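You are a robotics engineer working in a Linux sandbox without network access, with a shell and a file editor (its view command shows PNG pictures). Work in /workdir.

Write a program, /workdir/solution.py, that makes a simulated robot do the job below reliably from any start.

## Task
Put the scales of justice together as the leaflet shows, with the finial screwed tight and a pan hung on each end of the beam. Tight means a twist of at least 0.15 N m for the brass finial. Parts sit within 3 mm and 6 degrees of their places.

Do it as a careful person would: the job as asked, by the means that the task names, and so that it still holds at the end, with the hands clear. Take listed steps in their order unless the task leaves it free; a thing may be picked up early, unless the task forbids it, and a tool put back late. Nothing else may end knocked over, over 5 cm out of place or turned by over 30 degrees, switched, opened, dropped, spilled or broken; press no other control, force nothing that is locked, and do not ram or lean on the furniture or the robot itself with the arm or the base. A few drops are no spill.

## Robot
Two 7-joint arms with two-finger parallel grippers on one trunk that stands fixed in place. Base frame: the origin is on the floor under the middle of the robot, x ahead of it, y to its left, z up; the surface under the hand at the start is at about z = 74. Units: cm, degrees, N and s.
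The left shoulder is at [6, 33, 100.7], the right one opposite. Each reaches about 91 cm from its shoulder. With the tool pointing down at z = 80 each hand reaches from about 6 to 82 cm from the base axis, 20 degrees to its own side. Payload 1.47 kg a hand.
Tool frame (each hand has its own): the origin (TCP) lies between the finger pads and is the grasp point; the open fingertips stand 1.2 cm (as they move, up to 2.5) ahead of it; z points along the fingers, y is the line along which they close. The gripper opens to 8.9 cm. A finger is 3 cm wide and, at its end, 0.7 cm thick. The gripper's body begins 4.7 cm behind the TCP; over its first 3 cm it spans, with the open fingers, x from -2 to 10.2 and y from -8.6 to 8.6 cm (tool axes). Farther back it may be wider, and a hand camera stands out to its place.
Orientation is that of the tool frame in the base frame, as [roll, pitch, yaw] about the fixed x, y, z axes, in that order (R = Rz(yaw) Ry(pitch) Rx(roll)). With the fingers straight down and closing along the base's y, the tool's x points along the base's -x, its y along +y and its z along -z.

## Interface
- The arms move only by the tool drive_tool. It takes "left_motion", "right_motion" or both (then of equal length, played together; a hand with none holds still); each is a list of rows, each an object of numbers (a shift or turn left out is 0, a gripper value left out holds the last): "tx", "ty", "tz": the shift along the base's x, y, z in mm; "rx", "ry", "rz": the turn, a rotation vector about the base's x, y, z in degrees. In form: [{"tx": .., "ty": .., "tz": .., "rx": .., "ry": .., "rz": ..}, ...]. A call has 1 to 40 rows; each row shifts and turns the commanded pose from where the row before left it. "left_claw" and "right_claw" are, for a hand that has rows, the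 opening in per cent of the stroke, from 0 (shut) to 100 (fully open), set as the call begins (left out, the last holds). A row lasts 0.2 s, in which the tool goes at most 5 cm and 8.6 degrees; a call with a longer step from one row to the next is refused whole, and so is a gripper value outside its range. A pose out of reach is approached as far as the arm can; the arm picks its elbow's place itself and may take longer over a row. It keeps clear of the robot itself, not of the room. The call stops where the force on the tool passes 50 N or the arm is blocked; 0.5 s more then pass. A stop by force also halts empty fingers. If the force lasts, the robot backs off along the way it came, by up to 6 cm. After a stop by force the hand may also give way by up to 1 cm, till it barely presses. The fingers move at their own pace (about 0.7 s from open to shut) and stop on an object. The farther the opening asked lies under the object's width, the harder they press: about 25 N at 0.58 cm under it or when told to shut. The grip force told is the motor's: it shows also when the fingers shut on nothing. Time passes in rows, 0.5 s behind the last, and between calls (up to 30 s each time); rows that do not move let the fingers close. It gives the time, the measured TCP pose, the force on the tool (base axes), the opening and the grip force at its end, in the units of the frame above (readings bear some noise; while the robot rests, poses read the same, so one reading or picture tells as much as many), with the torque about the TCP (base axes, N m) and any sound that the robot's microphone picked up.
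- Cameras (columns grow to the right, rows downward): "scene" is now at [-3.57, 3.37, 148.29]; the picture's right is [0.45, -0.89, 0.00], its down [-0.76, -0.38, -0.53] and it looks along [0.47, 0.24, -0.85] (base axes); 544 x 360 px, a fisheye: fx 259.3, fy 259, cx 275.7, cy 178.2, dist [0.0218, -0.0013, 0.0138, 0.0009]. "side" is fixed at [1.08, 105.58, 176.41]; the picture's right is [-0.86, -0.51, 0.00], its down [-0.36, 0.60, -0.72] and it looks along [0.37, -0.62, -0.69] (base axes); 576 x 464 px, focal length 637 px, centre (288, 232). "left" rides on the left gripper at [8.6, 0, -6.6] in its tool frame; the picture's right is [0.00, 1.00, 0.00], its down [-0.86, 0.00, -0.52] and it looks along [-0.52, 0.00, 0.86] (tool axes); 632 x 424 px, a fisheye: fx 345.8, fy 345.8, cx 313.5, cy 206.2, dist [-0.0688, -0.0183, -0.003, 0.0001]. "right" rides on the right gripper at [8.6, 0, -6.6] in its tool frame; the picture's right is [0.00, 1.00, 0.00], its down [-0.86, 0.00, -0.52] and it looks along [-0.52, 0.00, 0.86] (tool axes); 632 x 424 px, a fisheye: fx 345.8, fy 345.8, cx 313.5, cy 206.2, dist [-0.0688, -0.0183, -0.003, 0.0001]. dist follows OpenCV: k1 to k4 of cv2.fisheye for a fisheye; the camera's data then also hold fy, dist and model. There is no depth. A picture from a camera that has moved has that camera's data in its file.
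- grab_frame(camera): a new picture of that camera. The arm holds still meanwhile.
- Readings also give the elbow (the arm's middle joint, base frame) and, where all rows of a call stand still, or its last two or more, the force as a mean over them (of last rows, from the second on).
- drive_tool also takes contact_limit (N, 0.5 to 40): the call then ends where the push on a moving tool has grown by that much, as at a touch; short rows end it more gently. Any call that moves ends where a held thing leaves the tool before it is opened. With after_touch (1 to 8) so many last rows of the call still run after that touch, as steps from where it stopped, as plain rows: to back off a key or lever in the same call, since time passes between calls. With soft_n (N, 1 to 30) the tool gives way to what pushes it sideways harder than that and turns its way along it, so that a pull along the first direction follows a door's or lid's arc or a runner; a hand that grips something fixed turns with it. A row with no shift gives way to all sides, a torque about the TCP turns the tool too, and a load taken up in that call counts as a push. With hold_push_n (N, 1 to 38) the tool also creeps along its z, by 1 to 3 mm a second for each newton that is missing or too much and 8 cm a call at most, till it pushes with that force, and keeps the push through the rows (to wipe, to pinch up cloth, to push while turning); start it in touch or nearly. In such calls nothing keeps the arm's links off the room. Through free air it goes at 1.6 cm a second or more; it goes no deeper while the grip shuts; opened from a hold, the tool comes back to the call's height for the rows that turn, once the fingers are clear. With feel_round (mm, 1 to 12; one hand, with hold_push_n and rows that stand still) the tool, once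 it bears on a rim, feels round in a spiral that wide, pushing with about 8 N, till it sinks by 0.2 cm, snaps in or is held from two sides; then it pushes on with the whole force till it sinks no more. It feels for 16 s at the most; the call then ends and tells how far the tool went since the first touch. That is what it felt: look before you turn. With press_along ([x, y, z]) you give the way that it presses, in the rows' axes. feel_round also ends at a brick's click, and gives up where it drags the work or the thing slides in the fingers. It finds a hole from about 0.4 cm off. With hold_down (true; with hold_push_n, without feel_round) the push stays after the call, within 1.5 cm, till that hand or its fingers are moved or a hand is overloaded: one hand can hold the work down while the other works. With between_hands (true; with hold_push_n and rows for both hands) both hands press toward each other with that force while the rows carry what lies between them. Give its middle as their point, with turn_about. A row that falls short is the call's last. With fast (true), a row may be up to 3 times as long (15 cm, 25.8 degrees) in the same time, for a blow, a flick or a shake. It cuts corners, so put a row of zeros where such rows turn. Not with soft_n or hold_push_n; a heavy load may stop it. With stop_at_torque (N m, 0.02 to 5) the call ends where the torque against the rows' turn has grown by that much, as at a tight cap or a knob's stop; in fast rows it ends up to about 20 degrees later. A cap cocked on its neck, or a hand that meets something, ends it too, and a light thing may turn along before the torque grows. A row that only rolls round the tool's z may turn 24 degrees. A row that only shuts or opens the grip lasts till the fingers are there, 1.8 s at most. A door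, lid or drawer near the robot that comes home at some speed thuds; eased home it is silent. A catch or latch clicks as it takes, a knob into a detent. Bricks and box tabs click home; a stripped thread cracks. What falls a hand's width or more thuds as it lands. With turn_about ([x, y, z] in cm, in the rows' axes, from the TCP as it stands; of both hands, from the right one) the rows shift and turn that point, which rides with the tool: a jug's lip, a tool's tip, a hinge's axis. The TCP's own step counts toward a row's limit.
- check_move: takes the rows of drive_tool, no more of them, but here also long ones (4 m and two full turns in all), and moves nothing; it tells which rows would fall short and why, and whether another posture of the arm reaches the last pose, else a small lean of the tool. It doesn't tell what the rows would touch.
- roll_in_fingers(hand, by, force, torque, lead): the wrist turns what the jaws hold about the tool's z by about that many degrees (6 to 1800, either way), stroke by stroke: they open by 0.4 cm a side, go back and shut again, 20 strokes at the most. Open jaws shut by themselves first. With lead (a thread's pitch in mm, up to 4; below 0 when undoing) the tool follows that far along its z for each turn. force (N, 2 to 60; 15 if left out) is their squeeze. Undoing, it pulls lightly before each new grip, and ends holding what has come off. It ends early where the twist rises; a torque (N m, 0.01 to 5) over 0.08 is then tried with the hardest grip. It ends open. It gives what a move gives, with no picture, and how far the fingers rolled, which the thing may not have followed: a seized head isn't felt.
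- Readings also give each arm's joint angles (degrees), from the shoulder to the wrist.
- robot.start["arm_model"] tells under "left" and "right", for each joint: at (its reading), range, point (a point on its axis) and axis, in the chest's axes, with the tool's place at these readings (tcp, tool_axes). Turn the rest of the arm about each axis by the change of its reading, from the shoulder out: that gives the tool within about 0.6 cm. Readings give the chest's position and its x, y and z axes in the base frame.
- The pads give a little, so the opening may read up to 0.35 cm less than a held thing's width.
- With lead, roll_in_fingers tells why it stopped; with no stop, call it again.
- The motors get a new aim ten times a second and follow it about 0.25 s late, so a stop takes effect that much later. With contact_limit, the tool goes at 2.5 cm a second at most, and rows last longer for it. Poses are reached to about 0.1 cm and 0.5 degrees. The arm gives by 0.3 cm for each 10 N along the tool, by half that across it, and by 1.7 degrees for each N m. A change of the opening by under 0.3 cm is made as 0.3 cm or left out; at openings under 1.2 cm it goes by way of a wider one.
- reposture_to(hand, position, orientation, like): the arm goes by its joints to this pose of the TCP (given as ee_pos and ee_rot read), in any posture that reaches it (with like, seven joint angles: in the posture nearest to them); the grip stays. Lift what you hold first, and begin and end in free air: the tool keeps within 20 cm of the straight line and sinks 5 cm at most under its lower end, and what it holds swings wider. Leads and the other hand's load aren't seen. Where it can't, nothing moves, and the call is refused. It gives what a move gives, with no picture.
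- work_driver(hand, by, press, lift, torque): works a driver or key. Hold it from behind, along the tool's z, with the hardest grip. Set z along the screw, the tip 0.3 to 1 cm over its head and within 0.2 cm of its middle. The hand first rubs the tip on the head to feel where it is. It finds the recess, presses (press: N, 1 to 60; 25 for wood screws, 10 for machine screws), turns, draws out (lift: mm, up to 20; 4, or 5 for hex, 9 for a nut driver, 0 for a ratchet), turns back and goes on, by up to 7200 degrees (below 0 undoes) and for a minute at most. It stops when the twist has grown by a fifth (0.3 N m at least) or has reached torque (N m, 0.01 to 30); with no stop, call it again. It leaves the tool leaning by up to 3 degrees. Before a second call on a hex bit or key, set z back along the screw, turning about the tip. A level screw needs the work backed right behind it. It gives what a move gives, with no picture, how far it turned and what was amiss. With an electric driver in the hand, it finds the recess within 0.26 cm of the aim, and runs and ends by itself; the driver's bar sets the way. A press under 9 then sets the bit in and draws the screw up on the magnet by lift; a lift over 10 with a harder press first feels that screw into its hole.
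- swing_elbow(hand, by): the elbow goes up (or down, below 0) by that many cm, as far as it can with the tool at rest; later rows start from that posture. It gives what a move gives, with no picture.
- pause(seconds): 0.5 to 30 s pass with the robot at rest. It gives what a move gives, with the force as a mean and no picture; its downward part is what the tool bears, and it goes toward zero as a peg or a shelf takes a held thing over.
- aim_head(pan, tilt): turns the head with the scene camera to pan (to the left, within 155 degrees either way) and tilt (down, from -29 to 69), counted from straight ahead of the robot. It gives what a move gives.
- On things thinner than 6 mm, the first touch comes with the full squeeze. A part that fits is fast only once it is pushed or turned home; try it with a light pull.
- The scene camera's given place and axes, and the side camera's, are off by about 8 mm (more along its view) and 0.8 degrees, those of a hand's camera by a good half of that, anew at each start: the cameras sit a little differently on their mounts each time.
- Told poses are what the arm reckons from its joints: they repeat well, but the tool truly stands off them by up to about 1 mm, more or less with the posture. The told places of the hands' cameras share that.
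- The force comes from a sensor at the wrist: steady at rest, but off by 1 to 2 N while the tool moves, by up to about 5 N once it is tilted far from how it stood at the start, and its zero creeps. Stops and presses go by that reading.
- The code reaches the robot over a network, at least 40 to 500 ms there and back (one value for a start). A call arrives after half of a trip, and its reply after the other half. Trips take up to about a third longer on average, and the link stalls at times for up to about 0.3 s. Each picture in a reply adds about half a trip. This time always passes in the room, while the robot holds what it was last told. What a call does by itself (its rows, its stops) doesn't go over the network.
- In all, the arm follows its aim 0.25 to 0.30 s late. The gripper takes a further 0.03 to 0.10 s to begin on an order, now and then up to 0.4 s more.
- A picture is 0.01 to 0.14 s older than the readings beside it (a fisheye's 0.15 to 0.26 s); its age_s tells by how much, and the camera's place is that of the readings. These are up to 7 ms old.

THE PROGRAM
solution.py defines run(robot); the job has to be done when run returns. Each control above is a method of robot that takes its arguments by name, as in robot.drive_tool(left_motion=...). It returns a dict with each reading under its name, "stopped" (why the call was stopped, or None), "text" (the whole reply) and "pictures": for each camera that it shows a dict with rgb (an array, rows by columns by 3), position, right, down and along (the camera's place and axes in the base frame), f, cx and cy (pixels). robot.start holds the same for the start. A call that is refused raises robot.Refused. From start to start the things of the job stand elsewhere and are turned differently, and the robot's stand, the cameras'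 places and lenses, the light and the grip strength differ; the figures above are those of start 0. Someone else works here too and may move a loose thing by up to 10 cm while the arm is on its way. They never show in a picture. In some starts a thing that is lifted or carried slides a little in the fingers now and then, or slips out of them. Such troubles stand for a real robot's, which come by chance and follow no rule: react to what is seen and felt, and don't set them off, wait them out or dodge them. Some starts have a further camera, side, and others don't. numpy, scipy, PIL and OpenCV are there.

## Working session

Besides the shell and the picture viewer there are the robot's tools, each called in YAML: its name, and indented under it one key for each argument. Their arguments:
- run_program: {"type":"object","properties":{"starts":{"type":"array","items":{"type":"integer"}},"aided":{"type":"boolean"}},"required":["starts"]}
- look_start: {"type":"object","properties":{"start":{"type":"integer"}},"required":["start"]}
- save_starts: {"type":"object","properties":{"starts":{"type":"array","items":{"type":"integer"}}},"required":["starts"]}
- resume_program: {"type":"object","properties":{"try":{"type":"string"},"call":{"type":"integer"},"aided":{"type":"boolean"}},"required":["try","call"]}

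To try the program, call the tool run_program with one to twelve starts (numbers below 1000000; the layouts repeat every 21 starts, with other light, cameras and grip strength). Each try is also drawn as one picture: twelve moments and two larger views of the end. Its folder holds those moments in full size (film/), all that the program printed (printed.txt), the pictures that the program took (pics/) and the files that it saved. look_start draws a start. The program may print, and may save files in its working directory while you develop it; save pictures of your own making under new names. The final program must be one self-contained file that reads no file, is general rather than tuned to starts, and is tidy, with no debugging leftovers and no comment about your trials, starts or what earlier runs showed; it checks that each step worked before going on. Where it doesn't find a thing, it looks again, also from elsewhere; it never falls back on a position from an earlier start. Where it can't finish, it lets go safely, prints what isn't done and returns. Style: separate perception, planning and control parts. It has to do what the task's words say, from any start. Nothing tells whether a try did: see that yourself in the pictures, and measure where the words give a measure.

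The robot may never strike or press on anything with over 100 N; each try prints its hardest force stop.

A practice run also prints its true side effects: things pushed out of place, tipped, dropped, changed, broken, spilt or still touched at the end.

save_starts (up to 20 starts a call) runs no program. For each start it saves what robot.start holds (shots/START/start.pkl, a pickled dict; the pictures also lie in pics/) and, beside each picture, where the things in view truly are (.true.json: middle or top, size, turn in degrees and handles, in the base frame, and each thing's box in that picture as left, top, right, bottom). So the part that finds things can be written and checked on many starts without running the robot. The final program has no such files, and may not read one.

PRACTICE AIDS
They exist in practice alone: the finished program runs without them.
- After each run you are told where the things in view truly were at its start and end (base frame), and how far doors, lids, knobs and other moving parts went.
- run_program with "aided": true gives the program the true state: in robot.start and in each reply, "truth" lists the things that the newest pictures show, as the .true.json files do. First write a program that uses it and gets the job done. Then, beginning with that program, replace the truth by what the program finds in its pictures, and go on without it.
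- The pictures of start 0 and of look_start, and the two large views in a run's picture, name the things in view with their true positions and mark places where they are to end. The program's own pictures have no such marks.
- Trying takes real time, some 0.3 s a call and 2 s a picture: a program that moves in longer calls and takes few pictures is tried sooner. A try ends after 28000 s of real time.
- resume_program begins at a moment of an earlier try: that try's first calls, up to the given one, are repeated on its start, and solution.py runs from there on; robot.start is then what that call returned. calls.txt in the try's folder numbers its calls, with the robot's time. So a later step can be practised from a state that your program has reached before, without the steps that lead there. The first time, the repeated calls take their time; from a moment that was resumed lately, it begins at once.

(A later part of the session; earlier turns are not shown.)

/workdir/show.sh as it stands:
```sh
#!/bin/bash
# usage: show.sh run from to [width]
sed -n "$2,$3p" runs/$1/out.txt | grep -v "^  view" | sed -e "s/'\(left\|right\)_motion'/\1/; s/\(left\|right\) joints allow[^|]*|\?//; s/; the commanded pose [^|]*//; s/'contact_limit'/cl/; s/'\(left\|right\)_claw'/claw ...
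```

```bash
cd /workdir && grep -n -v "^   #\|^  view\|^  route\|^  workable" runs/024_start39/out.txt | sed -n 1,400p | awk -F: '$1>470 && $1<990' | cut -c1-190
```

```text
472:  locate_held (0.3s) [57.83  7.14 84.06] yaw -8.8 lean 0.2 in tool [ 0.08 -0.01 10.03] fit 0.92
473:  _confirm (0.1s) plinth True [68.56  5.43 74.  ] yaw 171.0 lean 0.0 fit 0.81 rise 0.07
474:  deviation (0.0s) beam [-0.01  0.01 -0.02] yaw 0.2 lean 0.4 fit 0.84
475:  _confirm (0.1s) plinth True [68.56  5.43 74.  ] yaw 170.8 lean 0.0 fit 0.81 rise 0.07
478:  locate_held (0.2s) [60.1   6.74 84.13] yaw -8.9 lean 0.2 in tool [ 0.05 -0.04 10.  ] fit 0.91
479:  _confirm (0.1s) plinth True [68.54  5.4  74.  ] yaw 170.8 lean 0.0 fit 0.81 rise 0.07
480:  deviation (0.0s) beam [-0.01  0.01 -0.02] yaw 0.2 lean 0.5 fit 0.80
481:  _confirm (0.1s) plinth True [68.54  5.4  74.  ] yaw 170.6 lean 0.0 fit 0.80 rise 0.07
484:  locate_held (0.2s) [60.13  6.7  83.43] yaw -9.0 lean 0.2 in tool [ 0.09 -0.01 10.04] fit 0.92
485:  _confirm (0.1s) plinth True [68.56  5.42 74.  ] yaw 170.6 lean 0.0 fit 0.80 rise 0.07
486:  deviation (0.0s) beam [-0. -0. -0.] yaw 0.1 lean 0.3 fit 0.80
487:  _confirm (0.1s) plinth True [68.56  5.42 74.  ] yaw 170.5 lean 0.0 fit 0.79 rise 0.08
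490:  lower (3.5s) pan over 0.19
494:  _confirm (0.1s) plinth True [68.55  5.41 74.  ] yaw 170.5 lean 0.0 fit 0.75 rise 0.02
495:  deviation (0.0s) beam [ 0.01 -0.   -0.01] yaw 0.1 lean 0.3 fit 0.83
496:  _confirm (0.1s) plinth True [68.55  5.41 74.  ] yaw 170.5 lean 0.0 fit 0.74 rise 0.02
497:  deviation (0.0s) pan [ 0.04 -0.02  0.31] yaw -0.0 lean 0.3 fit 0.94
516:  _confirm (0.3s) plinth True [68.5   5.49 74.  ] yaw 170.6 lean 0.0 fit 0.69 rise -0.00
517:  deviation (0.1s) beam [0.   0.   0.04] yaw -0.1 lean 0.3 fit 0.80
518:  _confirm (0.3s) plinth True [68.5   5.49 74.  ] yaw 170.6 lean 0.0 fit 0.69 rise -0.00
519:  deviation (0.1s) pan [ 0.06 -0.    0.14] yaw -0.6 lean 0.3 fit 0.87
520:the pan sits 1.6 mm and 0.6 degrees from its place
521:  choose (8.2s) pan cost 8.2 left w2.20 tool [72.21 22.58 83.96] tilt 25 -> seat [76.9   4.19 81.45] yaw -8.8 lean 0.0
526:  _confirm (0.1s) pan True [73.19 22.7  74.  ] yaw 171.9 lean 0.0 fit 0.88 rise 0.00
532:the pan has left the fingers
556:  _confirm (0.5s) plinth True [68.5   5.48 74.  ] yaw 170.6 lean 0.0 fit 0.73 rise 0.00
557:  _confirm (0.3s) pan False [ 90.33 -55.77  77.5 ] yaw 79.2 lean 106.6 fit 0.32 rise 0.00
558:  _confirm (0.4s) pan False [ 90.33 -55.77  77.5 ] yaw 79.2 lean 106.6 fit 0.32 rise 0.00
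559:  _confirm (0.3s) pan False [ 90.33 -55.77  77.5 ] yaw 79.2 lean 106.6 fit 0.32 rise 0.00
560:  survey (9.3s) plinth [68.5   5.48 74.  ] yaw 170.6 lean 0.0; leaflet [91.  -2.5 74. ] yaw 9.0 lean 0.0 cal [ 0.29  0.57  0.69 -0.   -0.    0.    0.24  0.11 -0.92  0.01  0.    0.   74. 
594:  _confirm (1.1s) plinth True [68.51  5.46 74.  ] yaw 170.6 lean 0.0 fit 0.74 rise 0.00
595:  survey (32.7s) plinth [68.51  5.46 74.  ] yaw 170.6 lean 0.0; leaflet [91.  -2.5 74. ] yaw 9.0 lean 0.0 cal [ 0.29  0.57  0.69 -0.   -0.    0.    0.24  0.11 -0.92  0.01  0.    0.   74.
610:  _confirm (4.0s) pan True [72.37 16.79 77.31] yaw -15.3 lean 89.3 fit 0.80 rise 0.00
611:  search (8.2s) plinth [68.51  5.46 74.  ] yaw 170.6 lean 0.0 perched False fit 0.74; pan [72.37 16.79 77.31] yaw -15.3 lean 89.3 perched True fit 0.80
612:  choose (0.2s) None
613:  drag (0.8s) pan cost 1.2 left w6.75 tool [71.77 16.03 78.49] tilt 18 -> table [72.37 19.79 77.31] yaw -15.3 lean 89.3
618:  _confirm (0.1s) pan True [72.29 16.68 77.33] yaw -15.6 lean 89.1 fit 0.84 rise 0.00
627:  _confirm (0.2s) pan False [72.26 20.51 77.31] yaw -14.4 lean 89.3 fit 0.17 rise 0.00
650:  _confirm (0.6s) plinth True [68.48  5.46 74.  ] yaw 170.6 lean 0.0 fit 0.74 rise 0.00
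651:  _confirm (0.3s) pan False [ 89.27 -55.42  77.5 ] yaw 49.0 lean 106.6 fit 0.22 rise -0.00
652:  _confirm (0.3s) pan False [ 89.27 -55.42  77.5 ] yaw 49.0 lean 106.6 fit 0.22 rise -0.00
653:  _confirm (0.3s) pan False [ 89.27 -55.42  77.5 ] yaw 49.0 lean 106.6 fit 0.22 rise -0.00
654:  survey (16.0s) plinth [68.48  5.46 74.  ] yaw 170.6 lean 0.0; leaflet [91.  -2.5 74. ] yaw 9.0 lean 0.0 cal [ 0.29  0.57  0.69 -0.   -0.    0.    0.24  0.11 -0.92  0.01  0.    0.   74.
688:  _confirm (1.0s) plinth True [68.5   5.45 74.  ] yaw 170.6 lean 0.0 fit 0.75 rise 0.00
689:  survey (31.5s) plinth [68.5   5.45 74.  ] yaw 170.6 lean 0.0; leaflet [91.  -2.5 74. ] yaw 9.0 lean 0.0 cal [ 0.29  0.57  0.69 -0.   -0.    0.    0.24  0.11 -0.92  0.01  0.    0.   74.
704:  _confirm (4.2s) pan True [73.57 17.76 77.39] yaw 166.9 lean 105.8 fit 0.84 rise 0.00
705:  search (8.3s) plinth [68.5   5.45 74.  ] yaw 170.6 lean 0.0 perched False fit 0.75; pan [73.57 17.76 77.39] yaw 166.9 lean 105.8 perched True fit 0.84
706:  choose (0.1s) None
707:  drag (1.3s) pan cost 1.1 left w6.75 tool [72.92 17.21 78.35] tilt 17 -> table [73.57 23.76 77.39] yaw 166.9 lean 105.8
712:  _confirm (0.1s) pan True [73.52 17.72 77.4 ] yaw 167.5 lean 105.8 fit 0.84 rise 0.00
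721:  _confirm (0.1s) pan True [73.54 23.67 77.39] yaw 166.6 lean 105.8 fit 0.85 rise 0.00
722:  choose (8.9s) None
729:  drag (5.5s) plinth cost 6.4 left w2.45 tool [69.1   5.35 92.07] tilt 20 -> table [68.5   5.45 74.  ] yaw 145.6 lean 0.0
734:  _confirm (0.1s) plinth True [68.49  5.51 74.  ] yaw 170.5 lean 0.0 fit 0.76 rise 0.00
743:  _confirm (0.1s) plinth True [68.77  5.36 74.  ] yaw 145.3 lean 0.0 fit 0.78 rise 0.00
744:  choose (9.8s) None
746:  drag (0.4s) plinth cost 6.4 left w2.45 tool [69.37  5.31 92.07] tilt 20 -> table [65.77  5.36 74.  ] yaw 145.3 lean 0.0
750:  _confirm (0.1s) plinth True [68.76  5.35 74.  ] yaw 145.4 lean 0.0 fit 0.80 rise 0.00
759:  _confirm (0.2s) plinth False [66.54  5.28 74.  ] yaw 145.5 lean 0.0 fit 0.34 rise 0.00
782:  _confirm (0.5s) plinth True [66.57  5.24 74.  ] yaw 130.8 lean 0.0 fit 0.71 rise 0.00
783:  _confirm (0.4s) pan True [73.61 23.71 77.5 ] yaw -12.4 lean 106.6 fit 0.85 rise -0.00
784:  survey (7.7s) plinth [66.57  5.24 74.  ] yaw 130.8 lean 0.0; pan [73.61 23.71 77.5 ] yaw -12.4 lean 106.6; leaflet [91.  -2.5 74. ] yaw 9.0 lean 0.0 cal [ 0.29  0.57  0.69 -0.   -0.   
786:  choose (10.3s) None
788:  drag (0.4s) plinth cost 6.4 left w2.45 tool [67.14  5.04 92.07] tilt 20 -> table [63.57  5.24 74.  ] yaw 130.8 lean 0.0
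796:  _confirm (0.1s) plinth True [66.53  5.26 74.  ] yaw 131.0 lean 0.0 fit 0.80 rise 0.00
805:  _confirm (0.2s) plinth False [65.66  4.87 74.  ] yaw 132.1 lean 0.0 fit 0.27 rise 0.00
828:  _confirm (0.5s) plinth True [65.68  4.85 74.  ] yaw 112.8 lean 0.0 fit 0.58 rise 0.00
829:  _confirm (0.4s) pan True [73.6  23.71 77.5 ] yaw -12.5 lean 106.6 fit 0.80 rise -0.00
830:  survey (7.9s) plinth [65.68  4.85 74.  ] yaw 112.8 lean 0.0; pan [73.6  23.71 77.5 ] yaw -12.5 lean 106.6; leaflet [91.  -2.5 74. ] yaw 9.0 lean 0.0 cal [ 0.29  0.57  0.69 -0.   -0.   
864:  _confirm (1.3s) plinth True [65.71  4.84 74.  ] yaw 113.3 lean 0.0 fit 0.62 rise 0.00
865:  _confirm (1.1s) pan True [73.61 23.72 77.5 ] yaw -12.6 lean 106.6 fit 0.77 rise -0.00
866:  survey (21.1s) plinth [65.71  4.84 74.  ] yaw 113.3 lean 0.0; pan [73.61 23.72 77.5 ] yaw -12.6 lean 106.6; leaflet [91.  -2.5 74. ] yaw 9.0 lean 0.0 cal [ 0.29  0.57  0.69 -0.   -0.  
881:  search (2.1s) plinth [65.71  4.84 74.  ] yaw 113.3 lean 0.0 perched False fit 0.62; pan [73.61 23.72 77.5 ] yaw -12.6 lean 106.6 perched False fit 0.77
882:  choose (0.1s) None
883:  drag (0.9s) pan cost 1.1 left w6.75 tool [72.94 23.16 78.45] tilt 17 -> table [76.61 23.72 77.5 ] yaw -12.6 lean 106.6
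888:  _confirm (0.1s) pan True [73.6  23.68 77.5 ] yaw -13.1 lean 106.6 fit 0.74 rise -0.00
897:  _confirm (0.1s) pan True [76.45 23.79 77.5 ] yaw -12.4 lean 106.6 fit 0.77 rise -0.00
898:  choose (10.3s) None
900:  drag (0.5s) plinth cost 6.4 left w2.45 tool [66.31  4.77 92.07] tilt 20 -> table [62.71  4.84 74.  ] yaw 113.3 lean 0.0
905:  _confirm (0.1s) plinth True [65.62  4.89 74.  ] yaw 114.4 lean 0.0 fit 0.73 rise 0.00
914:  _confirm (0.2s) plinth False [63.52  4.6  74.  ] yaw 113.2 lean 0.0 fit 0.31 rise 0.00
937:  _confirm (0.5s) plinth True [63.52  4.53 74.  ] yaw 127.5 lean 0.0 fit 0.71 rise 0.00
938:  _confirm (0.4s) pan True [76.49 23.83 77.5 ] yaw -11.9 lean 106.6 fit 0.85 rise -0.00
939:  survey (6.4s) plinth [63.52  4.53 74.  ] yaw 127.5 lean 0.0; pan [76.49 23.83 77.5 ] yaw -11.9 lean 106.6; leaflet [91.  -2.5 74. ] yaw 9.0 lean 0.0 cal [ 0.29  0.57  0.69 -0.   -0.   
941:  choose (11.0s) None
943:  drag (0.5s) plinth cost 6.1 left w2.45 tool [63.52  4.53 91.69] tilt 0 -> table [60.52  4.53 74.  ] yaw 127.5 lean 0.0
951:  _confirm (0.1s) plinth True [63.53  4.59 74.  ] yaw 127.5 lean 0.0 fit 0.68 rise 0.00
960:  _confirm (0.2s) plinth False [60.86  4.34 74.  ] yaw 127.2 lean 0.0 fit 0.36 rise 0.00
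983:  _confirm (0.6s) plinth True [60.83  4.3  74.  ] yaw 146.9 lean 0.0 fit 0.76 rise 0.00
984:  _confirm (0.4s) pan True [76.49 23.83 77.5 ] yaw -11.9 lean 106.6 fit 0.84 rise -0.00
985:  survey (6.6s) plinth [60.83  4.3  74.  ] yaw 146.9 lean 0.0; pan [76.49 23.83 77.5 ] yaw -11.9 lean 106.6; leaflet [91.  -2.5 74. ] yaw 9.0 lean 0.0 cal [ 0.29  0.57  0.69 -0.   -0.   
987:  choose (10.5s) pan cost 11.8 left w2.20 tool [73.37 16.83 76.97] tilt 15 -> table [ 42. -12.  74.] yaw 90.0 lean 0.0
```

```bash
cd /workdir && grep -n "not gone down" runs/024_start33/out.txt; n=$(grep -n "not gone down" runs/024_start33/out.txt | head -1 | cut -d: -f1); ./show.sh 024_start33 $((n-85)) $((n+45)) 330 | grep -v "^  route"
```

```text
226:the finial has not gone down its thread
  deviation (0.0s) beam [0.02 0.   0.  ] yaw 0.1 lean 0.8 fit 0.75
  _confirm (0.1s) plinth True [67.32 26.11 73.98] yaw 7.9 lean 0.0 fit 0.76 rise 0.02
  deviation (0.0s) finial [-0.01  0.01  0.  ] yaw 0.0 lean 0.3 fit 0.76
the finial sits 0.2 mm and 0.3 degrees from its place
   #100 t=229 drive {left: 4} -> p[67.31 26.02 95.43] r[-179.8 0.1 0.3] F[-0.5 -0.2 0.3] w3.84 J[-5 31 16 78 -9 72 12] 
  _confirm (0.3s) plinth True [67.33 26.09 73.98] yaw 7.8 lean 0.0 fit 0.76 rise 0.03
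  deviation (0.1s) beam [ 0.02 -0.01  0.23] yaw -0.0 lean 0.7 fit 0.77
  _confirm (0.2s) plinth True [67.32 26.09 73.98] yaw 7.9 lean 0.0 fit 0.76 rise 0.03
   #103 t=231 drive {left: 1} -> p[67.31 26.08 95.21] r[-179.8 0.1 0.3] F[-0.3 -0.3 0.2] w3.84 J[-5 31 16 78 -9 72 12] 
   #104 t=234 drive {left: 8 cl: 6.0} -> p[67.33 26.1 92.43] r[-179.8 0.1 0.3] F[-0.4 -0.2 0.2] w3.84 J[-5 32 15 82 -9 68 12] 
   #105 t=298 roll_ {'hand': 'left' 'by': 1800 'force': 15 'torque': 0.2 'lead': 0.8} -> p[67.3 26.07 92.21] r[179.3 -0.4 179.0] F[0.3 -0.2 0.3] w3.63 J[-18 36 34 81 -21 70 -163] fingers rolled: 1080.0 | strokes: 7
   #106 t=367 roll_ {'hand': 'left' 'by': 1800 'force': 15 'torque': 0.2 'lead': 0.8} -> p[67.28 26.08 92.08] r[179.8 -0.1 178.4] F[0.4 -0.3 0.4] w3.57 J[-16 35 31 82 -19 69 -164] fingers rolled: 1080.0 | strokes: 7
   #107 t=387 roll_ {'hand': 'left' 'by': 1800 'force': 15 'torque': 0.2 'lead': 0.8} -> p[67.3 26.08 92.07] r[-179.9 0.0 -23.7] F[0.3 -0.3 0.3] w3.57 J[3 31 5 82 -3 67 -16] fingers rolled: 10.0 | strokes: 2 | stopped: the twist at the wrist rose to the torque asked for
   #108 t=388 drive {left: 1 claw: 0.0} -> p[67.3 26.08 92.07] r[-179.9 0.0 -23.7] F[0.4 -0.2 0.3] w2.31 J[3 31 5 82 -3 67 -16] 
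   #109 t=390 drive {left: 20 'stop_at_torque': 0.2} -> p[67.3 26.08 92.07] r[-179.9 0.0 -24.3] F[0.3 -0.1 0.4] w2.31 J[3 31 5 82 -3 67 -16]  stopped in row 4 (left hand): the torque grew by the amount asked
   #110 t=391 drive {left: 1 claw: 43.3} -> p[67.3 26.08 92.07] r[-179.9 0.0 -24.3] F[0.4 -0.1 0.3] w3.84 J[3 31 5 82 -3 67 -16] 
   #111 t=394 drive {left: 10} -> p[67.32 26.11 100.09] r[-179.9 0.0 -24.3] F[0.2 -0.2 0.1] w3.84 J[3 30 5 71 -2 79 -17] 
  _confirm (0.2s) plinth True [67.36 26.07 73.98] yaw 7.8 lean 0.0 fit 0.77 rise 0.06
  deviation (0.1s) beam [ 0.01  0.01 -0.07] yaw 0.0 lean 0.2 fit 0.74
  _confirm (0.2s) plinth True [67.36 26.07 73.98] yaw 7.8 lean 0.0 fit 0.78 rise 0.06
  deviation (0.0s) finial False fit 0.36
   #114 t=397 drive {left: 1 claw: 100.0} -> p[67.32 26.12 100.08] r[-179.9 0.0 -24.3] F[0.2 -0.3 0.2] w8.88 J[3 30 5 71 -2 79 -17] 
   #115 t=400 drive {left: 11} -> p[64.95 39.85 100.21] r[179.9 -30.0 -79.9] F[0.3 -0.2 0.4] w8.88 J[-30 26 16 82 24 77 -101] 
   #118 t=404 drive {left: 11} -> p[54.18 30.82 100.15] r[179.9 -30.0 -20.1] F[0.3 0.0 0.4] w8.88 J[-18 -16 17 138 28 32 -41] 
   #121 t=409 drive {left: 12} -> p[56.63 17.06 100.19] r[-179.9 -29.9 39.9] F[0.1 -0.1 0.2] w8.88 J[-22 3 50 114 -36 57 86] 
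   #124 t=414 drive {left: 14} -> p[43.96 51.99 108.07] r[179.9 -0.4 0.1] F[0.5 0.0 0.1] w8.88 J[-46 -11 17 110 4 81 -30] 
   #125 t=415 repos {'hand': 'left' 'position': [44.0 52.0 108.0]} -> p[43.99 51.98 107.96] r[179.9 -0.3 0.1] F[0.3 0.0 0.3] w8.88 J[-30 -11 3 110 1 81 -27] 
   #126 t=422 drive {left: 1} -> p[44.01 51.97 108.09] r[179.9 0.2 0.1] F[0.5 -0.3 0.3] w8.88 J[-30 -10 3 109 1 81 -27] 
   #127 t=422 repos {'hand': 'left' 'position': [44.0 52.0 108.0]} -> p[44.01 51.98 108.08] r[179.9 0.2 0.1] F[0.5 -0.2 0.2] w8.88 J[-30 -10 3 109 1 81 -27] 
  _confirm (0.3s) plinth True [67.33 26.08 73.98] yaw 7.9 lean 0.0 fit 0.81 rise 0.09
  deviation (0.1s) beam [-0.01 -0.    0.06] yaw -0.1 lean 0.5 fit 0.78
  _confirm (0.3s) plinth True [67.33 26.08 73.98] yaw 8.0 lean 0.0 fit 0.81 rise 0.09
  deviation (0.0s) finial [ 0.04 -0.14 -0.45] yaw 0.0 lean 0.3 fit 0.61
   #128 t=430 drive {left: 1 claw: 43.3} -> p[44.0 52.0 107.98] r[179.9 0.2 0.1] F[0.4 0.0 0.3] w3.81 J[-30 -10 3 109 1 81 -27] 
   #129 t=433 drive {left: 14} -> p[67.37 26.05 95.41] r[180.0 -0.1 -0.3] F[0.5 0.2 0.3] w3.81 J[-5 31 15 78 -8 72 11] 
  _confirm (0.1s) plinth True [67.32 26.05 73.98] yaw 7.9 lean 0.0 fit 0.70 rise 0.04
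  deviation (0.0s) beam [ 0.01 -0.    0.22] yaw -0.1 lean 0.7 fit 0.76
  _confirm (0.1s) plinth True [67.33 26.05 73.98] yaw 7.9 lean 0.0 fit 0.70 rise 0.04
   #132 t=436 drive {left: 1} -> p[67.34 26.1 95.2] r[179.9 0.0 -0.2] F[0.6 0.0 0.4] w3.81 J[-5 31 15 78 -8 72 11] 
   #133 t=438 drive {left: 8 cl: 6.0} -> p[67.37 26.07 92.42] r[179.9 0.0 -0.2] F[0.3 0.0 0.3] w3.81 J[-5 32 15 82 -8 68 11] 
   #134 t=488 roll_ {'hand': 'left' 'by': -540 'force': 15 'torque': 0.5 'lead': -0.8} -> p[67.32 26.05 92.52] r[-179.8 -0.5 0.1] F[0.5 0.0 0.5] w3.84 J[1 31 7 82 -4 67 9] fingers rolled: -540.0 | strokes: 5
   #135 t=489 drive {left: 1 claw: 43.3} -> p[67.32 26.05 92.52] r[-179.8 -0.5 0.1] F[0.4 0.1 0.4] w3.84 J[1 31 7 82 -4 67 9] 
   #136 t=492 drive {left: 11} -> p[67.22 26.13 100.54] r[-179.8 -0.5 0.1] F[0.4 0.1 0.5] w3.84 J[2 29 7 72 -4 79 8] 
  _confirm (0.1s) plinth True [67.33 26.1  73.98] yaw 7.9 lean 0.0 fit 0.76 rise -0.03
  deviation (0.0s) beam [-0.    0.01  0.06] yaw 0.0 lean 0.8 fit 0.87
  _confirm (0.1s) plinth True [67.33 26.1  73.98] yaw 7.9 lean 0.0 fit 0.77 rise -0.03
  deviation (0.0s) finial [-0.01  0.02 -0.31] yaw 0.0 lean 0.1 fit 0.84
   #139 t=496 drive {left: 1 claw: 100.0} -> p[67.22 26.15 100.52] r[-179.8 -0.5 0.1] F[0.4 0.1 0.6] w8.88 J[2 29 7 72 -4 79 8] 
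   #140 t=499 drive {left: 14} -> p[64.87 39.93 100.25] r[179.8 -29.9 -79.7] F[0.5 0.1 0.5] w8.88 J[-34 27 22 82 21 77 -100] 
   #143 t=504 drive {left: 11} -> p[54.16 30.89 100.21] r[-179.8 -30.0 -20.0] F[0.4 0.1 0.6] w8.88 J[-23 -17 22 138 30 33 -42] 
   #146 t=508 drive {left: 12} -> p[56.59 17.08 100.21] r[179.9 -30.0 39.8] F[0.1 0.1 0.5] w8.88 J[-29 3 57 115 -37 57 87] 
   #149 t=513 drive {left: 14} -> p[44.0 52.01 108.04] r[179.9 -0.4 -0.1] F[0.3 0.4 0.3] w8.88 J[-54 -12 24 110 5 81 -31] 
   #150 t=515 repos {'hand': 'left' 'position': [44.0 52.0 108.0]} -> p[44.01 52.0 108.03] r[179.9 -0.2 -0.1] F[0.2 0.2 0.4] w8.88 J[-27 -11 0 110 0 81 -27] 
   #151 t=521 drive {left: 1} -> p[44.02 51.99 108.04] r[179.9 0.2 -0.1] F[0.2 0.1 0.3] w8.88 J[-27 -10 1 109 0 81 -27] 
   #152 t=522 repos {'hand': 'left' 'position': [44.0 52.0 108.0]} -> p[44.02 52.0 108.04] r[179.8 0.2 -0.1] F[0.4 0.2 0.4] w8.88 J[-27 -10 1 109 0 81 -27] 
  _confirm (0.5s) plinth True [67.33 26.07 73.98] yaw 8.0 lean 0.0 fit 0.76 rise 0.05
  deviation (0.1s) beam [-0.    0.    0.09] yaw -0.1 lean 0.5 fit 0.76
  _confirm (0.3s) plinth True [67.33 26.07 73.98] yaw 8.0 lean 0.0 fit 0.76 rise 0.05
  deviation (0.0s) finial [ 0.02  0.02 -0.37] yaw 0.0 lean 0.2 fit 0.59
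the finial has not gone down its thread
   #153 t=529 drive {left: 1 claw: 43.3} -> p[44.01 52.0 108.04] r[179.8 0.2 -0.1] F[0.2 0.3 0.5] w3.84 J[-27 -10 1 109 0 81 -27] 
   #154 t=532 drive {left: 14} -> p[67.33 26.04 95.39] r[-179.7 -0.1 -29.9] F[0.2 0.5 0.5] w3.84 J[-4 30 14 79 -8 72 -19] 
  _confirm (0.2s) plinth True [67.37 26.07 73.98] yaw 8.0 lean 0.0 fit 0.71 rise 0.05
  deviation (0.0s) beam [-0.01  0.    0.05] yaw -0.0 lean 0.1 fit 0.80
  _confirm (0.2s) plinth True [67.36 26.07 73.98] yaw 7.9 lean 0.0 fit 0.71 rise 0.05
   #157 t=535 drive {left: 1} -> p[67.34 26.03 95.19] r[-179.7 -0.1 -29.9] F[0.2 0.4 0.4] w3.84 J[-4 30 14 79 -8 71 -19] 
   #158 t=538 drive {left: 8 cl: 6.0} -> p[67.29 26.01 92.39] r[-179.7 -0.1 -29.9] F[0.3 0.4 0.4] w3.84 J[-4 31 14 82 -8 67 -19] 
   #159 t=584 roll_ {'hand': 'left' 'by': 1800 'force': 15 'torque': 0.2 'lead': 0.8} -> p[67.31 26.07 92.28] r[-179.8 -0.3 -35.1] F[0.4 0.4 0.4] w3.75 J[-1 31 10 83 -6 67 -25] fingers rolled: 535.0 | strokes: 6 | stopped: the twist at the wrist rose to the torque asked for
   #160 t=586 drive {left: 1 claw: 0.0} -> p[67.31 26.07 92.29] r[-179.8 -0.3 -35.1] F[-0.4 0.5 1.3] w2.31 J[-1 31 10 83 -6 67 -25] 
   #161 t=587 drive {left: 20 'stop_at_torque': 0.2} -> p[67.31 26.07 92.29] r[-179.8 -0.3 -35.2] F[1.3 0.3 0.5] w2.31 J[-1 31 10 83 -6 67 -26]  stopped in row 3 (left hand): the torque grew by the amount asked
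   #162 t=588 drive {left: 1 claw: 43.3} -> p[67.31 26.07 92.28] r[-179.8 -0.3 -35.2] F[0.5 0.5 0.5] w3.84 J[-1 31 10 83 -6 67 -26] 
   #163 t=591 drive {left: 11} -> p[67.23 26.06 100.3] r[-179.8 -0.4 -35.2] F[0.3 0.4 0.6] w3.84 J[0 29 10 72 -5 79 -26] 
  _confirm (0.1s) plinth True [67.34 26.06 73.98] yaw 7.9 lean 0.0 fit 0.82 rise 0.04
  deviation (0.0s) beam [ 0.   -0.    0.05] yaw 0.1 lean 0.4 fit 0.80
  _confirm (0.1s) plinth True [67.34 26.06 73.98] yaw 7.9 lean 0.0 fit 0.82 rise 0.04
  deviation (0.0s) finial [-0.01  0.03 -0.01] yaw -0.0 lean 0.2 fit 0.73
the finial is home and bears a twist of over 0.15 N m
  choose (3.8s) pan cost 5.6 left w2.20 tool [61.86 -7.77 84.12] tilt 12 -> seat [58.93 24.86 81.43] yaw -171.9 lean 0.0
  choose (4.3s) pan cost 5.1 left w2.20 tool [70.52 51.17 84.18] tilt 0 -> seat [58.93 24.86 81.43] yaw -171.9 lean 0.0
   #166 t=604 drive {left: 15} -> p[70.51 51.18 92.18] r[-180.0 0.1 47.3] F[0.1 0.4 0.9] w3.84 J[-12 45 -7 60 5 76 29] 
  _confirm (0.1s) pan True [70.49 51.07 73.98] yaw 138.4 lean 0.0 fit 0.76 rise 0.00
   #169 t=606 drive {left: 1} -> p[70.43 51.09 91.21] r[180.0 0.0 48.4] F[0.1 0.7 0.7] w3.84 J[-11 45 -7 62 6 74 30] 
   #170 t=610 drive {left: 17 cl: 6.0} -> p[70.48 51.09 84.11] r[180.0 0.1 48.4] F[0.1 0.4 0.9] w3.84 J[-11 48 -7 68 6 65 30] 
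   #171 t=612 drive {left: 1 claw: 0.0} -> p[70.48 51.09 84.12] r[180.0 0.1 48.4] F[0.3 0.4 1.0] w2.19 J[-11 48 -7 68 6 65 30] 
   #172 t=617 drive {left: 23} -> p[52.65 23.96 94.17] r[179.8 0.0 -81.6] F[0.3 0.3 0.2] w2.19 J[-1 3 12 118 -1 59 -70] 
  locate_held (0.5s) [52.57 24.01 84.11] yaw -172.2 lean 0.6 in tool [-0.02  0.07 10.1 ] fit 0.89
  _confirm (0.1s) plinth True [67.35 26.08 73.98] yaw 8.0 lean 0.0 fit 0.82 rise 0.10
  deviation (0.0s) beam [ 0.   -0.01  0.03] yaw -0.1 lean 0.2 fit 0.78
  _confirm (0.1s) plinth True [67.35 26.08 73.98] yaw 8.1 lean 0.0 fit 0.82 rise 0.10
   #175 t=622 drive {left: 11 cl: 6.0} -> p[56.61 24.5 94.09] r[-179.7 -0.1 -81.0] F[0.2 0.6 0.3] w2.19 J[-2 10 12 110 -2 60 -70] 
  locate_held (0.2s) [56.57 24.55 84.01] yaw -171.6 lean 0.2 in tool [-0.08  0.07 10.09] fit 0.90
  _confirm (0.1s) plinth True [67.32 26.09 73.98] yaw 8.1 lean 0.0 fit 0.78 rise 0.10
  deviation (0.0s) beam [ 0.   -0.01  0.04] yaw -0.1 lean 0.3 fit 0.76
  _confirm (0.1s) plinth True [67.32 26.09 73.98] yaw 8.2 lean 0.0 fit 0.77 rise 0.10
   #178 t=627 drive {left: 7 cl: 6.0} -> p[58.96 24.84 94.12] r[-179.7 0.0 -81.0] F[0.3 0.6 0.3] w2.19 J[-2 14 11 104 -3 62 -70] 
  locate_held (0.2s) [58.92 24.84 84.06] yaw -172.3 lean 0.2 in tool [-0.03  0.08 10.07] fit 0.88
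```

```bash
cd /workdir && cat src/d_scene.py
```

```text
# ---------------------------------------------------------------------------
# Perception: finding the parts by their silhouettes
# ---------------------------------------------------------------------------

PARTS = ("plinth", "column", "beam", "finial", "pan", "pan")
FIXED = 1e-6             # the doubt about something that cannot change
PERCHED_DOUBT = (0.4, 0.4, 0.2, 0.06, 0.06, 0.1)

Find = namedtuple("Find", "score fill kind pose")


def colour_of(kind):
    return "marble" if kind == "plinth" else "brass"


class Thing:
    """A part or the leaflet. The plinth carries what is mounted on it, as (kind, offset)."""

    def __init__(self, kind, T, perched=False):
        self.kind, self.pose, self.mounted = kind, T, []
        self.perched = perched   # it need not rest flat on the table
        self.fit = 1.0           # the share of its outline that lay on edges when it was last seen
        self.rise = 0.0          # how much higher it seemed to that camera than it is

    @property
    def pieces(self):
        return [(SHAPES[kind], colour_of(kind), self.pose @ offset)
                for kind, offset in [(self.kind, np.eye(4))] + self.mounted]

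    @property
    def middle(self):
        return apply(self.pose, SHAPES[self.kind].middle)

    @property
    def cloud(self):
        return np.vstack([apply(T, shape.cloud) for shape, _, T in self.pieces])

    def moved(self, motion):
        """A copy, as it would stand after a motion."""
        copy = Thing(self.kind, motion @ self.pose)
        copy.mounted = list(self.mounted)
        return copy

    def body(self, rise=FIXED):
        """A body that may slide and turn on the table, or in all ways if perched. Hung pans are left out."""
        if self.perched:
            return Body(self.pieces, shift(*self.middle), PERCHED_DOUBT)
        spin = FIXED if self.kind in ROUND and abs(self.pose[2, 2]) > 0.9 else 0.2
        pieces = [piece for i, piece in enumerate(self.pieces) if i == 0 or piece[0] is not SHAPES["pan"]]
        return Body(pieces, shift(*self.middle), (1, 1, rise, FIXED, FIXED, spin), grounded=True)


def screens_of(things):
    return [(shape, T) for thing in things for shape, _, T in thing.pieces]


class Clues:
    """What a view says for and against a part, pixel by pixel, leaving out what is known."""

    def __init__(self, view, leaflet, screens=()):
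        self.view = view
        self.clear = view.shows(view.grid) & ~view.behind(*view.fingers)
        if leaflet:
            self.clear &= ~grown(view.behind(SHAPES["leaflet"], leaflet.pose), 4)
        self.explain(screens)

    def explain(self, screens):
        claimed = np.zeros_like(self.clear)
        for shape, T in screens:
            if apply(inv(self.view.pose) @ T, shape.middle)[2] > 0:
                claimed |= self.view.silhouette(shape, T)
        self.free = self.clear & ~grown(claimed, 2)
        maps = {name: layer[::COARSE, ::COARSE] for name, layer in self.view.maps.items()}
        maps["brass"] = np.maximum(maps["brass"], 0.7 * maps["glare"])
        self.table, self.marble = maps["table"] * self.clear, maps["marble"] * self.clear
        self.evidence = {colour: (1.2 * maps[colour] - 0.2) * self.free - 0.8 * self.table
                         for colour in ("brass", "marble")}

    def weigh(self, kind, T):
        """The evidence for a part at this pose, the number of pixels that could give some, and of all its pixels."""
        outlines = self.view.outlines(SHAPES[kind], T)
        corner, stencil = cutout(outlines)
        return [float((window(layer, corner, stencil.shape[::-1]) * stencil).sum())
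                for layer in (self.evidence[colour_of(kind)], self.free)] + [float(stencil.sum())]

    def votes(self, points, plinth):
        """The evidence for brass at each point of a grid, and which points are in plain sight."""
        pixels = self.view.project(points) / COARSE
        layers = np.dstack([self.evidence["brass"] - 0.5 * self.table - 1.3 * self.marble, self.free, self.table])
        votes, free, table = np.moveaxis(self.view.sample(layers.astype(np.float32), pixels), -1, 0)
        seen = self.view.shows(pixels * COARSE) & (free > 0.5)
        unsure, local = seen & (table < 0.5), inv(plinth.pose)
        seen[unsure] = ~SHAPES["plinth"].hides(apply(local, self.view.pose[:3, 3]), apply(local, points[unsure]))
        return votes * seen, seen

    def spots(self, colour, height):
        """Where blobs of a colour lie on the table, if their middles are at this height."""
        count, labels, stats, centres = cv2.connectedComponentsWithStats((self.evidence[colour] > 0.4).astype(np.uint8))
        spots = []
        for label in 1 + np.flatnonzero(stats[1:, cv2.CC_STAT_AREA] >= 20):
            ring = grown(labels == label, 5) & self.free & (labels == 0)
            spot = self.view.cast(centres[label] * COARSE, height)
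            if self.table[ring].sum() > 0.4 * ring.sum() and np.linalg.norm(spot - self.view.pose[:3, 3]) < 75:
                spots.append((stats[label, cv2.CC_STAT_AREA], spot))
        return spots


def cutout(outlines):
    """The corner and the mask of the smallest window round some outlines."""
    points = np.vstack(outlines)
    corner = np.floor(points.min(0)).astype(int)
    return corner, paint(outlines, corner, np.ceil(points.max(0)).astype(int) - corner + 1)


def window(layer, corner, size):
    """A part of a map, with zeros beyond its border."""
    move = np.float32([[1, 0, -corner[0]], [0, 1, -corner[1]]])
    return cv2.warpAffine(layer.astype(np.float32, copy=False), move, tuple(map(int, size)), flags=cv2.INTER_NEAREST)


def slide_match(kind, T, clues, reach, slack):
    """The shift over the table that fits a part best. Views may disagree by slack."""
    shape, step = SHAPES[kind], reach / 12
    span = np.arange(-12, 13) * step
    slides = np.stack(np.meshgrid(span, span, 0), -1)[:, :, 0]
    middle = apply(T, shape.middle)
    total = np.zeros(slides.shape[:2], np.float32)
    for clue in clues:
        moves = np.round((clue.view.project(middle + slides) - clue.view.project(middle)) / COARSE).astype(int)
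        least, most = moves.min((0, 1)), moves.max((0, 1))
        corner, stencil = cutout(clue.view.outlines(shape, T))
        patch = window(clue.evidence[colour_of(kind)], corner + least, most - least + stencil.shape[::-1])
        response = cv2.matchTemplate(patch, stencil.astype(np.float32), cv2.TM_CCORR)
        scores = response[moves[..., 1] - least[1], moves[..., 0] - least[0]]
        total += 0.1 * scores + 0.9 * cv2.dilate(scores, np.ones((1 + 2 * round(slack / step),) * 2))
    return total.max(), shift(*slides[np.unravel_index(total.argmax(), total.shape)]) @ T


def match(kind, poses, clues, slack):
    """The best fit of a part near one of these poses, which share a place on the table."""
    middle = apply(poses[0], SHAPES[kind].middle)
    clues = [clue for clue in clues if clue.view.shows(clue.view.project(middle))]
    if not clues:
        return Find(0, 0, kind, poses[0])
    fits = sorted((slide_match(kind, T, clues, 4.5, slack) for T in poses), key=lambda fit: -fit[0])
    score, T = max((slide_match(kind, T, clues, 1.8, slack) for _, T in fits[:4]), key=lambda fit: fit[0])
    _, free, whole = np.transpose([clue.weigh(kind, T) for clue in clues])
    return Find(score, score / (free.sum() + 1) if (free > 0.5 * whole).any() else 0, kind, T)


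def nudge_match(kind, T, clue, frame, steps):
    """Nudge a pose by ever finer steps (twists in a frame) while its silhouette gains by it."""
    best = clue.weigh(kind, T)[0]
    for scale in (1, 1, 1, 0.5, 0.5, 0.5, 0.25, 0.25, 0.125):
        for step in np.vstack([steps, np.negative(steps)]):
            nudged = frame @ twist(scale * step) @ inv(frame) @ T
            score = clue.weigh(kind, nudged)[0]
            if score > 1.005 * best + 1:
                best, T = score, nudged
    return T


def brass_field(clues, plinth, low, high, step):
    """A grid of points, and how well the views agree that each lies in brass of no known part."""
    points = np.stack(np.meshgrid(*map(np.arange, low, high, [step] * 3), indexing="ij"), -1)
    total, count = 0, 1
    for clue in clues:
        votes, seen = clue.votes(points, plinth)
        total, count = total + votes, count + seen
    return points, total / count


def brass_places(clues, plinth):
    """Where most unknown brass is, low over the table or at any height by the plinth; the likeliest first."""
    table = plinth.pose[2, 3]
    points, field = brass_field(clues, plinth, (24, -52, table + 0.5), (100, 77, table + 20), 1.0)
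    field *= (points[..., 2] < table + 9) | (np.linalg.norm((points - plinth.middle)[..., :2], axis=-1) < 13)
    mass = uniform_filter(np.maximum(field - 0.3, 0), 5, mode="constant")
    for _ in range(3):
        if mass.max() > 0.002:
            place = points[np.unravel_index(mass.argmax(), mass.shape)]
            mass[np.linalg.norm(points - place, axis=-1) < 10] = 0
            yield place


def poses_within(kind, points, field, chains=400):
    """Distinct poses of a part, in any attitude, that lie well inside the brass of a field."""
    shape, chance = SHAPES[kind], np.random.default_rng(0)
    cloud = chance.permutation(shape.cloud)[:90] - shape.middle
    origin, step = points[0, 0, 0], points[1, 1, 1] - points[0, 0, 0]

    def inside(poses):
        return map_coordinates(field, ((apply(poses, cloud) - origin) / step).T, order=1, cval=-1.5).mean(0)

    seeds = points[field >= np.sort(field, axis=None)[-300]]
    poses = pose(Rotation.from_quat(chance.normal(size=(chains, 4))).as_matrix(), chance.choice(seeds, chains))
    scores = inside(poses)
    for scale in np.geomspace(2.0, 0.08, 150):
        sizes = scale * np.r_[1, 1, 1, 1 / np.sqrt(np.var(cloud, 0).sum() - np.var(cloud, 0))]
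        tried = poses @ twist(chance.normal(size=(chains, 6)) * sizes * (chance.random((chains, 6)) < 0.4))
        gains = np.maximum(inside(tried) - scores, 0)
        poses[gains > 0], scores = tried[gains > 0], scores + gains
    found, tree = [], cKDTree(shape.cloud)
    for T in poses[np.argsort(-scores)[:min(120, np.sum(scores > 0))]] @ shift(*-shape.middle):
        if all(tree.query(apply(inv(other) @ T, shape.corners))[0].max() > 0.7 for other in found):
            found.append(T)
    return found[:8]


def stay_heading(T, views, screens, span):
    """A pan's pose turned about its axis, by up to span degrees, till its two thin stays lie on lines in the views."""
    angles = np.arange(-span, span + 1)
    turned, bare = T @ turn(Z, angles), Shape(SHAPES["pan"].solids[:2])
    stays = [(np.linspace(cone.a, cone.b, 24)[2:-2], np.tile(cone.axes[2], (20, 1))) for cone in SHAPES["pan"].solids[2:]]
    points, along = joined(stays)
    points, along = apply(turned, points), apply(pose(turned[:, :3, :3]), along)
    merit = 0
    for view in views:
        eye = view.pose[:3, 3]
        across = unit(np.cross(along, points - eye)) * (0.13 + 0.005 * np.linalg.norm(points - eye, axis=-1, keepdims=True))
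        left, middle, right = (view.sample(view.smooth, view.project(points + side * across)) for side in (-1, 0, 1))
        dark, bright = np.minimum(left, right) - middle, middle - np.maximum(left, right)
        contrast = np.linalg.norm(np.maximum(dark, 0) + 0.4 * np.maximum(bright, 0), axis=-1)
        seen = view.shows(view.project(points))
        for shape, place in [(bare, T), view.fingers] + screens:
            seen &= ~shape.hides(apply(inv(place), eye), apply(inv(place), points.reshape(-1, 3))).reshape(seen.shape)
        merit = merit + (np.sqrt(np.maximum(contrast - 4, 0)) * seen).sum(1)
    merit = np.convolve(merit, (0.7, 1, 0.7), "same")
    return turned[np.argmax(merit * (1 + 0.3 * np.exp(-(angles / 20) ** 2)))] if merit.max() > 50 else T


def fit_near(kind, T, frame, doubt, views, screens):
    """A part fitted close to a pose, and its body. A pan is then turned by its stays and fitted again."""
    body = Body(Thing(kind, T).pieces, frame, doubt)
    adjust([body], views, screens, (10, 6, 3, 2, 2))
    if kind == "pan":
        T = stay_heading(body.motion @ T, views, screens, 25)
        body = Body(Thing(kind, T).pieces, frame, doubt)
        adjust([body], views, screens, (2, 2))
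    return body.motion @ T, body


def find_leaflet(views, table):
    """The leaflet, by its lower edge: it covers the table behind that, but not before it or beside it."""
    step = 0.5
    spots = np.stack(np.meshgrid(np.arange(60, 104, step), np.arange(-50, 75, step), table, indexing="ij"), -1)[:, :, 0]
    covered, count = 0, 0.5
    for view in views:
        pixels = view.project(spots)
        seen = view.shows(pixels) * view.sample(Clues(view, None).clear.astype(np.float32), pixels / COARSE)
        covered, count = covered + seen * (1 - 2 * view.sample(view.maps["table"], pixels)), count + seen
    span = np.arange(-26, 26.1, step)
    offsets = np.stack(np.meshgrid(span, span, 0, indexing="ij"), -1)[:, :, 0]
    best, leaflet = 0.4, None
    for yaw in np.arange(-30, 31, 1.5):
        depth, aside, _ = np.moveaxis(apply(turn(Z, -yaw), offsets), -1, 0)
        beyond = np.abs(aside) - LEAFLET_WIDTH / 2
        kernel = (np.abs(depth) < 1.5) * np.where(beyond < 0, np.sign(depth), -3.0 * (beyond < 3) * (depth > 0))
        scores = cv2.filter2D((covered / count).astype(np.float32), -1, kernel / np.abs(kernel).sum(),
                              borderType=cv2.BORDER_CONSTANT)
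        if scores.max() > best:
            spot = spots[np.unravel_index(scores.argmax(), scores.shape)]
            best, leaflet = scores.max(), Thing("leaflet", shift(*spot) @ turn(Z, yaw))
    return leaflet


# ---------------------------------------------------------------------------
# Perception: the scene as far as it is known
# ---------------------------------------------------------------------------

GOOD_FIT = 0.4           # the least share of a part's outline that has to lie on edges
SURE_FIT = 0.68          # a fallen part that fits less well than this may be perched
IN_HAND_DOUBT = (0.5, 0.15, 0.5, 0.015, 0.15, 0.04)
IN_HAND_STEPS = np.diag([0.4, 0, 0.4, 0, 0.08, 0])[[0, 2, 4]]


class Scene:
    def __init__(self):
        self.calibration = Calibration()
        self.calibrated = False
        self.leaflet = None
        self.parts = []          # what stands or lies on the table
        self.held = None         # the part in the working hand
        self.mounted = []        # shared with the plinth, and kept while that is lost from sight
        self.fallen = set()      # kinds that may rest in any way

    @property
    def plinth(self):
        return next((part for part in self.parts if part.kind == "plinth"), None)

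    @property
    def missing(self):
        kinds = list(PARTS)
        for kind in [part.kind for part in self.others()] + [kind for kind, _ in self.mounted]:
            kinds.remove(kind)
        return kinds

    def others(self, *things):
        return [part for part in self.parts + [self.held] if part and part not in things]

    def screens(self, thing):
        """All that may cover a thing in a picture, with what is mounted on it."""
        return screens_of(self.others(thing)) + screens_of([thing])[1:]

    def survey(self, views):
        """Find the leaflet and all parts afresh. The first survey also calibrates the cameras."""
        self.parts = []
        self.leaflet = self.leaflet or find_leaflet(views, self.calibration.table)
        for _ in range(3):
            found = self._detect(views)
            if found and not self.calibrated:
                self._calibrate(found, views)
            for thing in found:
                self._confirm(thing, [thing.pose], views)
            self.fallen.update(self.missing)

    def search(self, views, hints):
        """Look for fallen parts in any attitude, such as on the plinth. Hints are likely (kind, pose) pairs."""
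        for part in self.others(self.plinth):
            if part.kind in self.fallen and part.fit < SURE_FIT:
                self.parts.remove(part)
                hints = hints + [(part.kind, part.pose)]
        clues = [Clues(view, self.leaflet) for view in views]
        for kind in self.missing:
            for clue in clues:
                clue.explain(screens_of(self.others(self.plinth)) + screens_of([self.plinth])[1:])
            for place in brass_places(clues, self.plinth):
                low = np.maximum(place - 12, (0, -99, self.calibration.table))
                starts = poses_within(kind, *brass_field(clues, self.plinth, low, place + 12, 0.3))
                starts += [T for hinted, T in hints if hinted == kind and np.linalg.norm(T[:3, 3] - place) < 12]
                near = sorted((view for view in views if view.shows(view.project(place))),
                              key=lambda view: np.linalg.norm(view.pose[:3, 3] - place))[:7]
                if starts and near:
                    self.parts.append(Thing(kind, starts[0], perched=True))
                    if self._confirm(self.parts[-1], starts, near):
                        break

    def forget(self, thing):
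        """Give up what was known of a part; it may have fallen."""
        self.parts = [part for part in self.parts if part is not thing]
        self.held = None if self.held is thing else self.held
        self.fallen.add(thing.kind)

    def update(self, view):
        """Forget the parts that a view shows to be gone, and find them if it shows where they went."""
        clue = Clues(view, self.leaflet)
        for part in list(self.parts):
            if view.shows(view.project(part.middle)):
                clue.explain(self.screens(part))
                score, free, whole = clue.weigh(part.kind, part.pose)
                if free > max(0.4 * whole, 40) and score < 0.05 * free:
                    self.parts.remove(part)
        if self.missing:
            for thing in self._detect([view]):
                self._confirm(thing, [thing.pose], [view])

    def locate(self, thing, views, rise=FIXED):
        """Measure a part closely; it is forgotten if it does not fit."""
        if thing not in self.parts:
            return False
        slid = match(thing.kind, [thing.pose], [Clues(views[-1], self.leaflet, self.screens(thing))], 0).pose
        starts = [thing.pose, slid] if apart(slid, thing.pose)[0] > 0.4 else [thing.pose]
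        return self._confirm(thing, starts, views, rise)

    def locate_plinth(self, views):
        """Measure the plinth closely against this camera, and how far the beam has turned in its play."""
        plinth = self.plinth
        if not self.locate(plinth, views, rise=0.1):
            return False
        for index, (kind, offset) in enumerate(self.mounted):
            deviation = self.deviation(index, views) if kind == "beam" else None
            if deviation is not None:
                self.mounted[index] = kind, offset @ turn(Z, heading(deviation))
                return self._confirm(plinth, [plinth.pose], views, 0.1)
        return True

    def locate_held(self, view):
        """Measure how the held part sits in the fingers."""
        held, screens = self.held, screens_of(self.parts)
        pads = view.tool @ shift(z=1.5)
        nudged = nudge_match(held.kind, held.pose, Clues(view, self.leaflet, screens), pads, IN_HAND_STEPS)
        T, body = max((fit_near(held.kind, start, pads, IN_HAND_DOUBT, [view], screens) for start in (held.pose, nudged)),
                      key=lambda fit: fit[1].support)
        held.pose, held.fit = T if body.fit >= GOOD_FIT else held.pose, body.fit

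    def deviation(self, index, views):
        """How far a mounted part is seen from its seat, as a pose in the seat's frame, or None."""
        kind, offset = self.mounted[index]
        seat = shift(z=self.plinth.rise) @ self.plinth.pose @ offset
        tilt, spin = {"pan": (0.04, 0.2), "beam": (0.01, 0.1)}.get(kind, (0.01, FIXED))
        doubt = (0.05, 0.05, 0.5, tilt, tilt, spin)
        screens = self.screens(self.plinth)
        del screens[index - len(self.mounted)]
        T, body = fit_near(kind, seat, seat @ shift(z=BOSS_BOTTOM * (kind == "pan")), doubt, views,
                           screens + screens_of([self.plinth])[:1])
        return inv(seat) @ T if body.fit > GOOD_FIT else None

    def _calibrate(self, things, views):
        prior = self.calibration.information
        for reaches in ((12, 8, 5, 3), (4, 2, 2)):
            self.calibration.information = prior
            bodies = [thing.body() for thing in things]
            adjust(bodies, views, (), reaches, learn=True)
            for thing, body in zip(things, bodies):
                thing.pose = body.motion @ thing.pose
        self.leaflet = find_leaflet(views, self.calibration.table) or self.leaflet
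        self.calibrated = True

    def _confirm(self, thing, starts, views, rise=FIXED):
        """Fit a part to the edges in the views from the best of some poses, or forget it."""
        screens, fits = screens_of(self.others(thing)), []
        for start in starts:
            thing.pose = start
            for reaches in ((10, 6, 3), (3, 2, 2)):
                body = thing.body(rise)
                adjust([body], views, screens, reaches)
                risen = 0 if thing.perched else (body.motion @ thing.pose - thing.pose)[2, 3]
                thing.pose = shift(z=-risen) @ body.motion @ thing.pose
                if thing.kind == "pan" and reaches[0] > 3:
                    thing.pose = stay_heading(thing.pose, views, screens, 90)
            fits.append((body.support * body.fit, body.fit, risen, thing.pose))
        _, thing.fit, thing.rise, thing.pose = max(fits, key=lambda fit: fit[0])
        if thing.fit < GOOD_FIT:
            self.parts.remove(thing)
        return thing.fit >= GOOD_FIT

    def _detect(self, views):
        """Find what is missing among the blobs that nothing known accounts for."""
        clues = [Clues(view, self.leaflet) for view in views]
        found = []
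        for colour in ("marble", "brass"):
            kinds = [kind for kind in RESTS if colour_of(kind) == colour]
            if not set(kinds) & set(self.missing):
                continue
            for clue in clues:
                clue.explain(screens_of(self.others()))
            spots = [spot for clue in clues for spot in clue.spots(colour, self.calibration.table + 1.5)]
            tried, finds = [], []
            for _, spot in sorted(spots, key=lambda pair: -pair[0])[:30]:
                if all(np.linalg.norm(spot - other) > 2.5 for other in tried):
                    tried.append(spot)
                    finds.append(max(self._readings(kinds, spot, clues), key=lambda find: find.score))
            taken = [part.cloud for part in self.parts]
            for find in sorted(finds, key=lambda find: -find.score):
                thing = Thing(find.kind, find.pose)
                if find.fill > 0.35 and all(cKDTree(cloud).query(thing.cloud)[0].min() > 0.3 for cloud in taken):
                    taken.append(thing.cloud)
                    if find.kind in self.missing:
                        self._enter(thing, clues)
                        found.append(thing)
        return found

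    def _readings(self, kinds, spot, clues):
        """The best fit at a spot of each kind in each of its likely rests."""
        for kind in kinds:
            for attitude, yaws in RESTS[kind][:None if kind in self.fallen else 1 + (kind == "finial")]:
                place = shift(*spot[:2], self.calibration.table) @ turn(Z, np.array(yaws)) @ resting(kind, attitude)
                yield match(kind, place, clues, 0.2 if self.calibrated else 0.8)

    def _enter(self, thing, clues):
        """Take up a found part. The plinth is turned so that what is mounted on it shows."""
        def shown(T):
            return sum(clue.weigh(kind, T @ offset)[0] for kind, offset in self.mounted for clue in clues)

        if thing.kind == "plinth":
            thing.mounted = self.mounted
            thing.pose = max(thing.pose @ symmetries("plinth"), key=shown)
        self.parts.append(thing)
```

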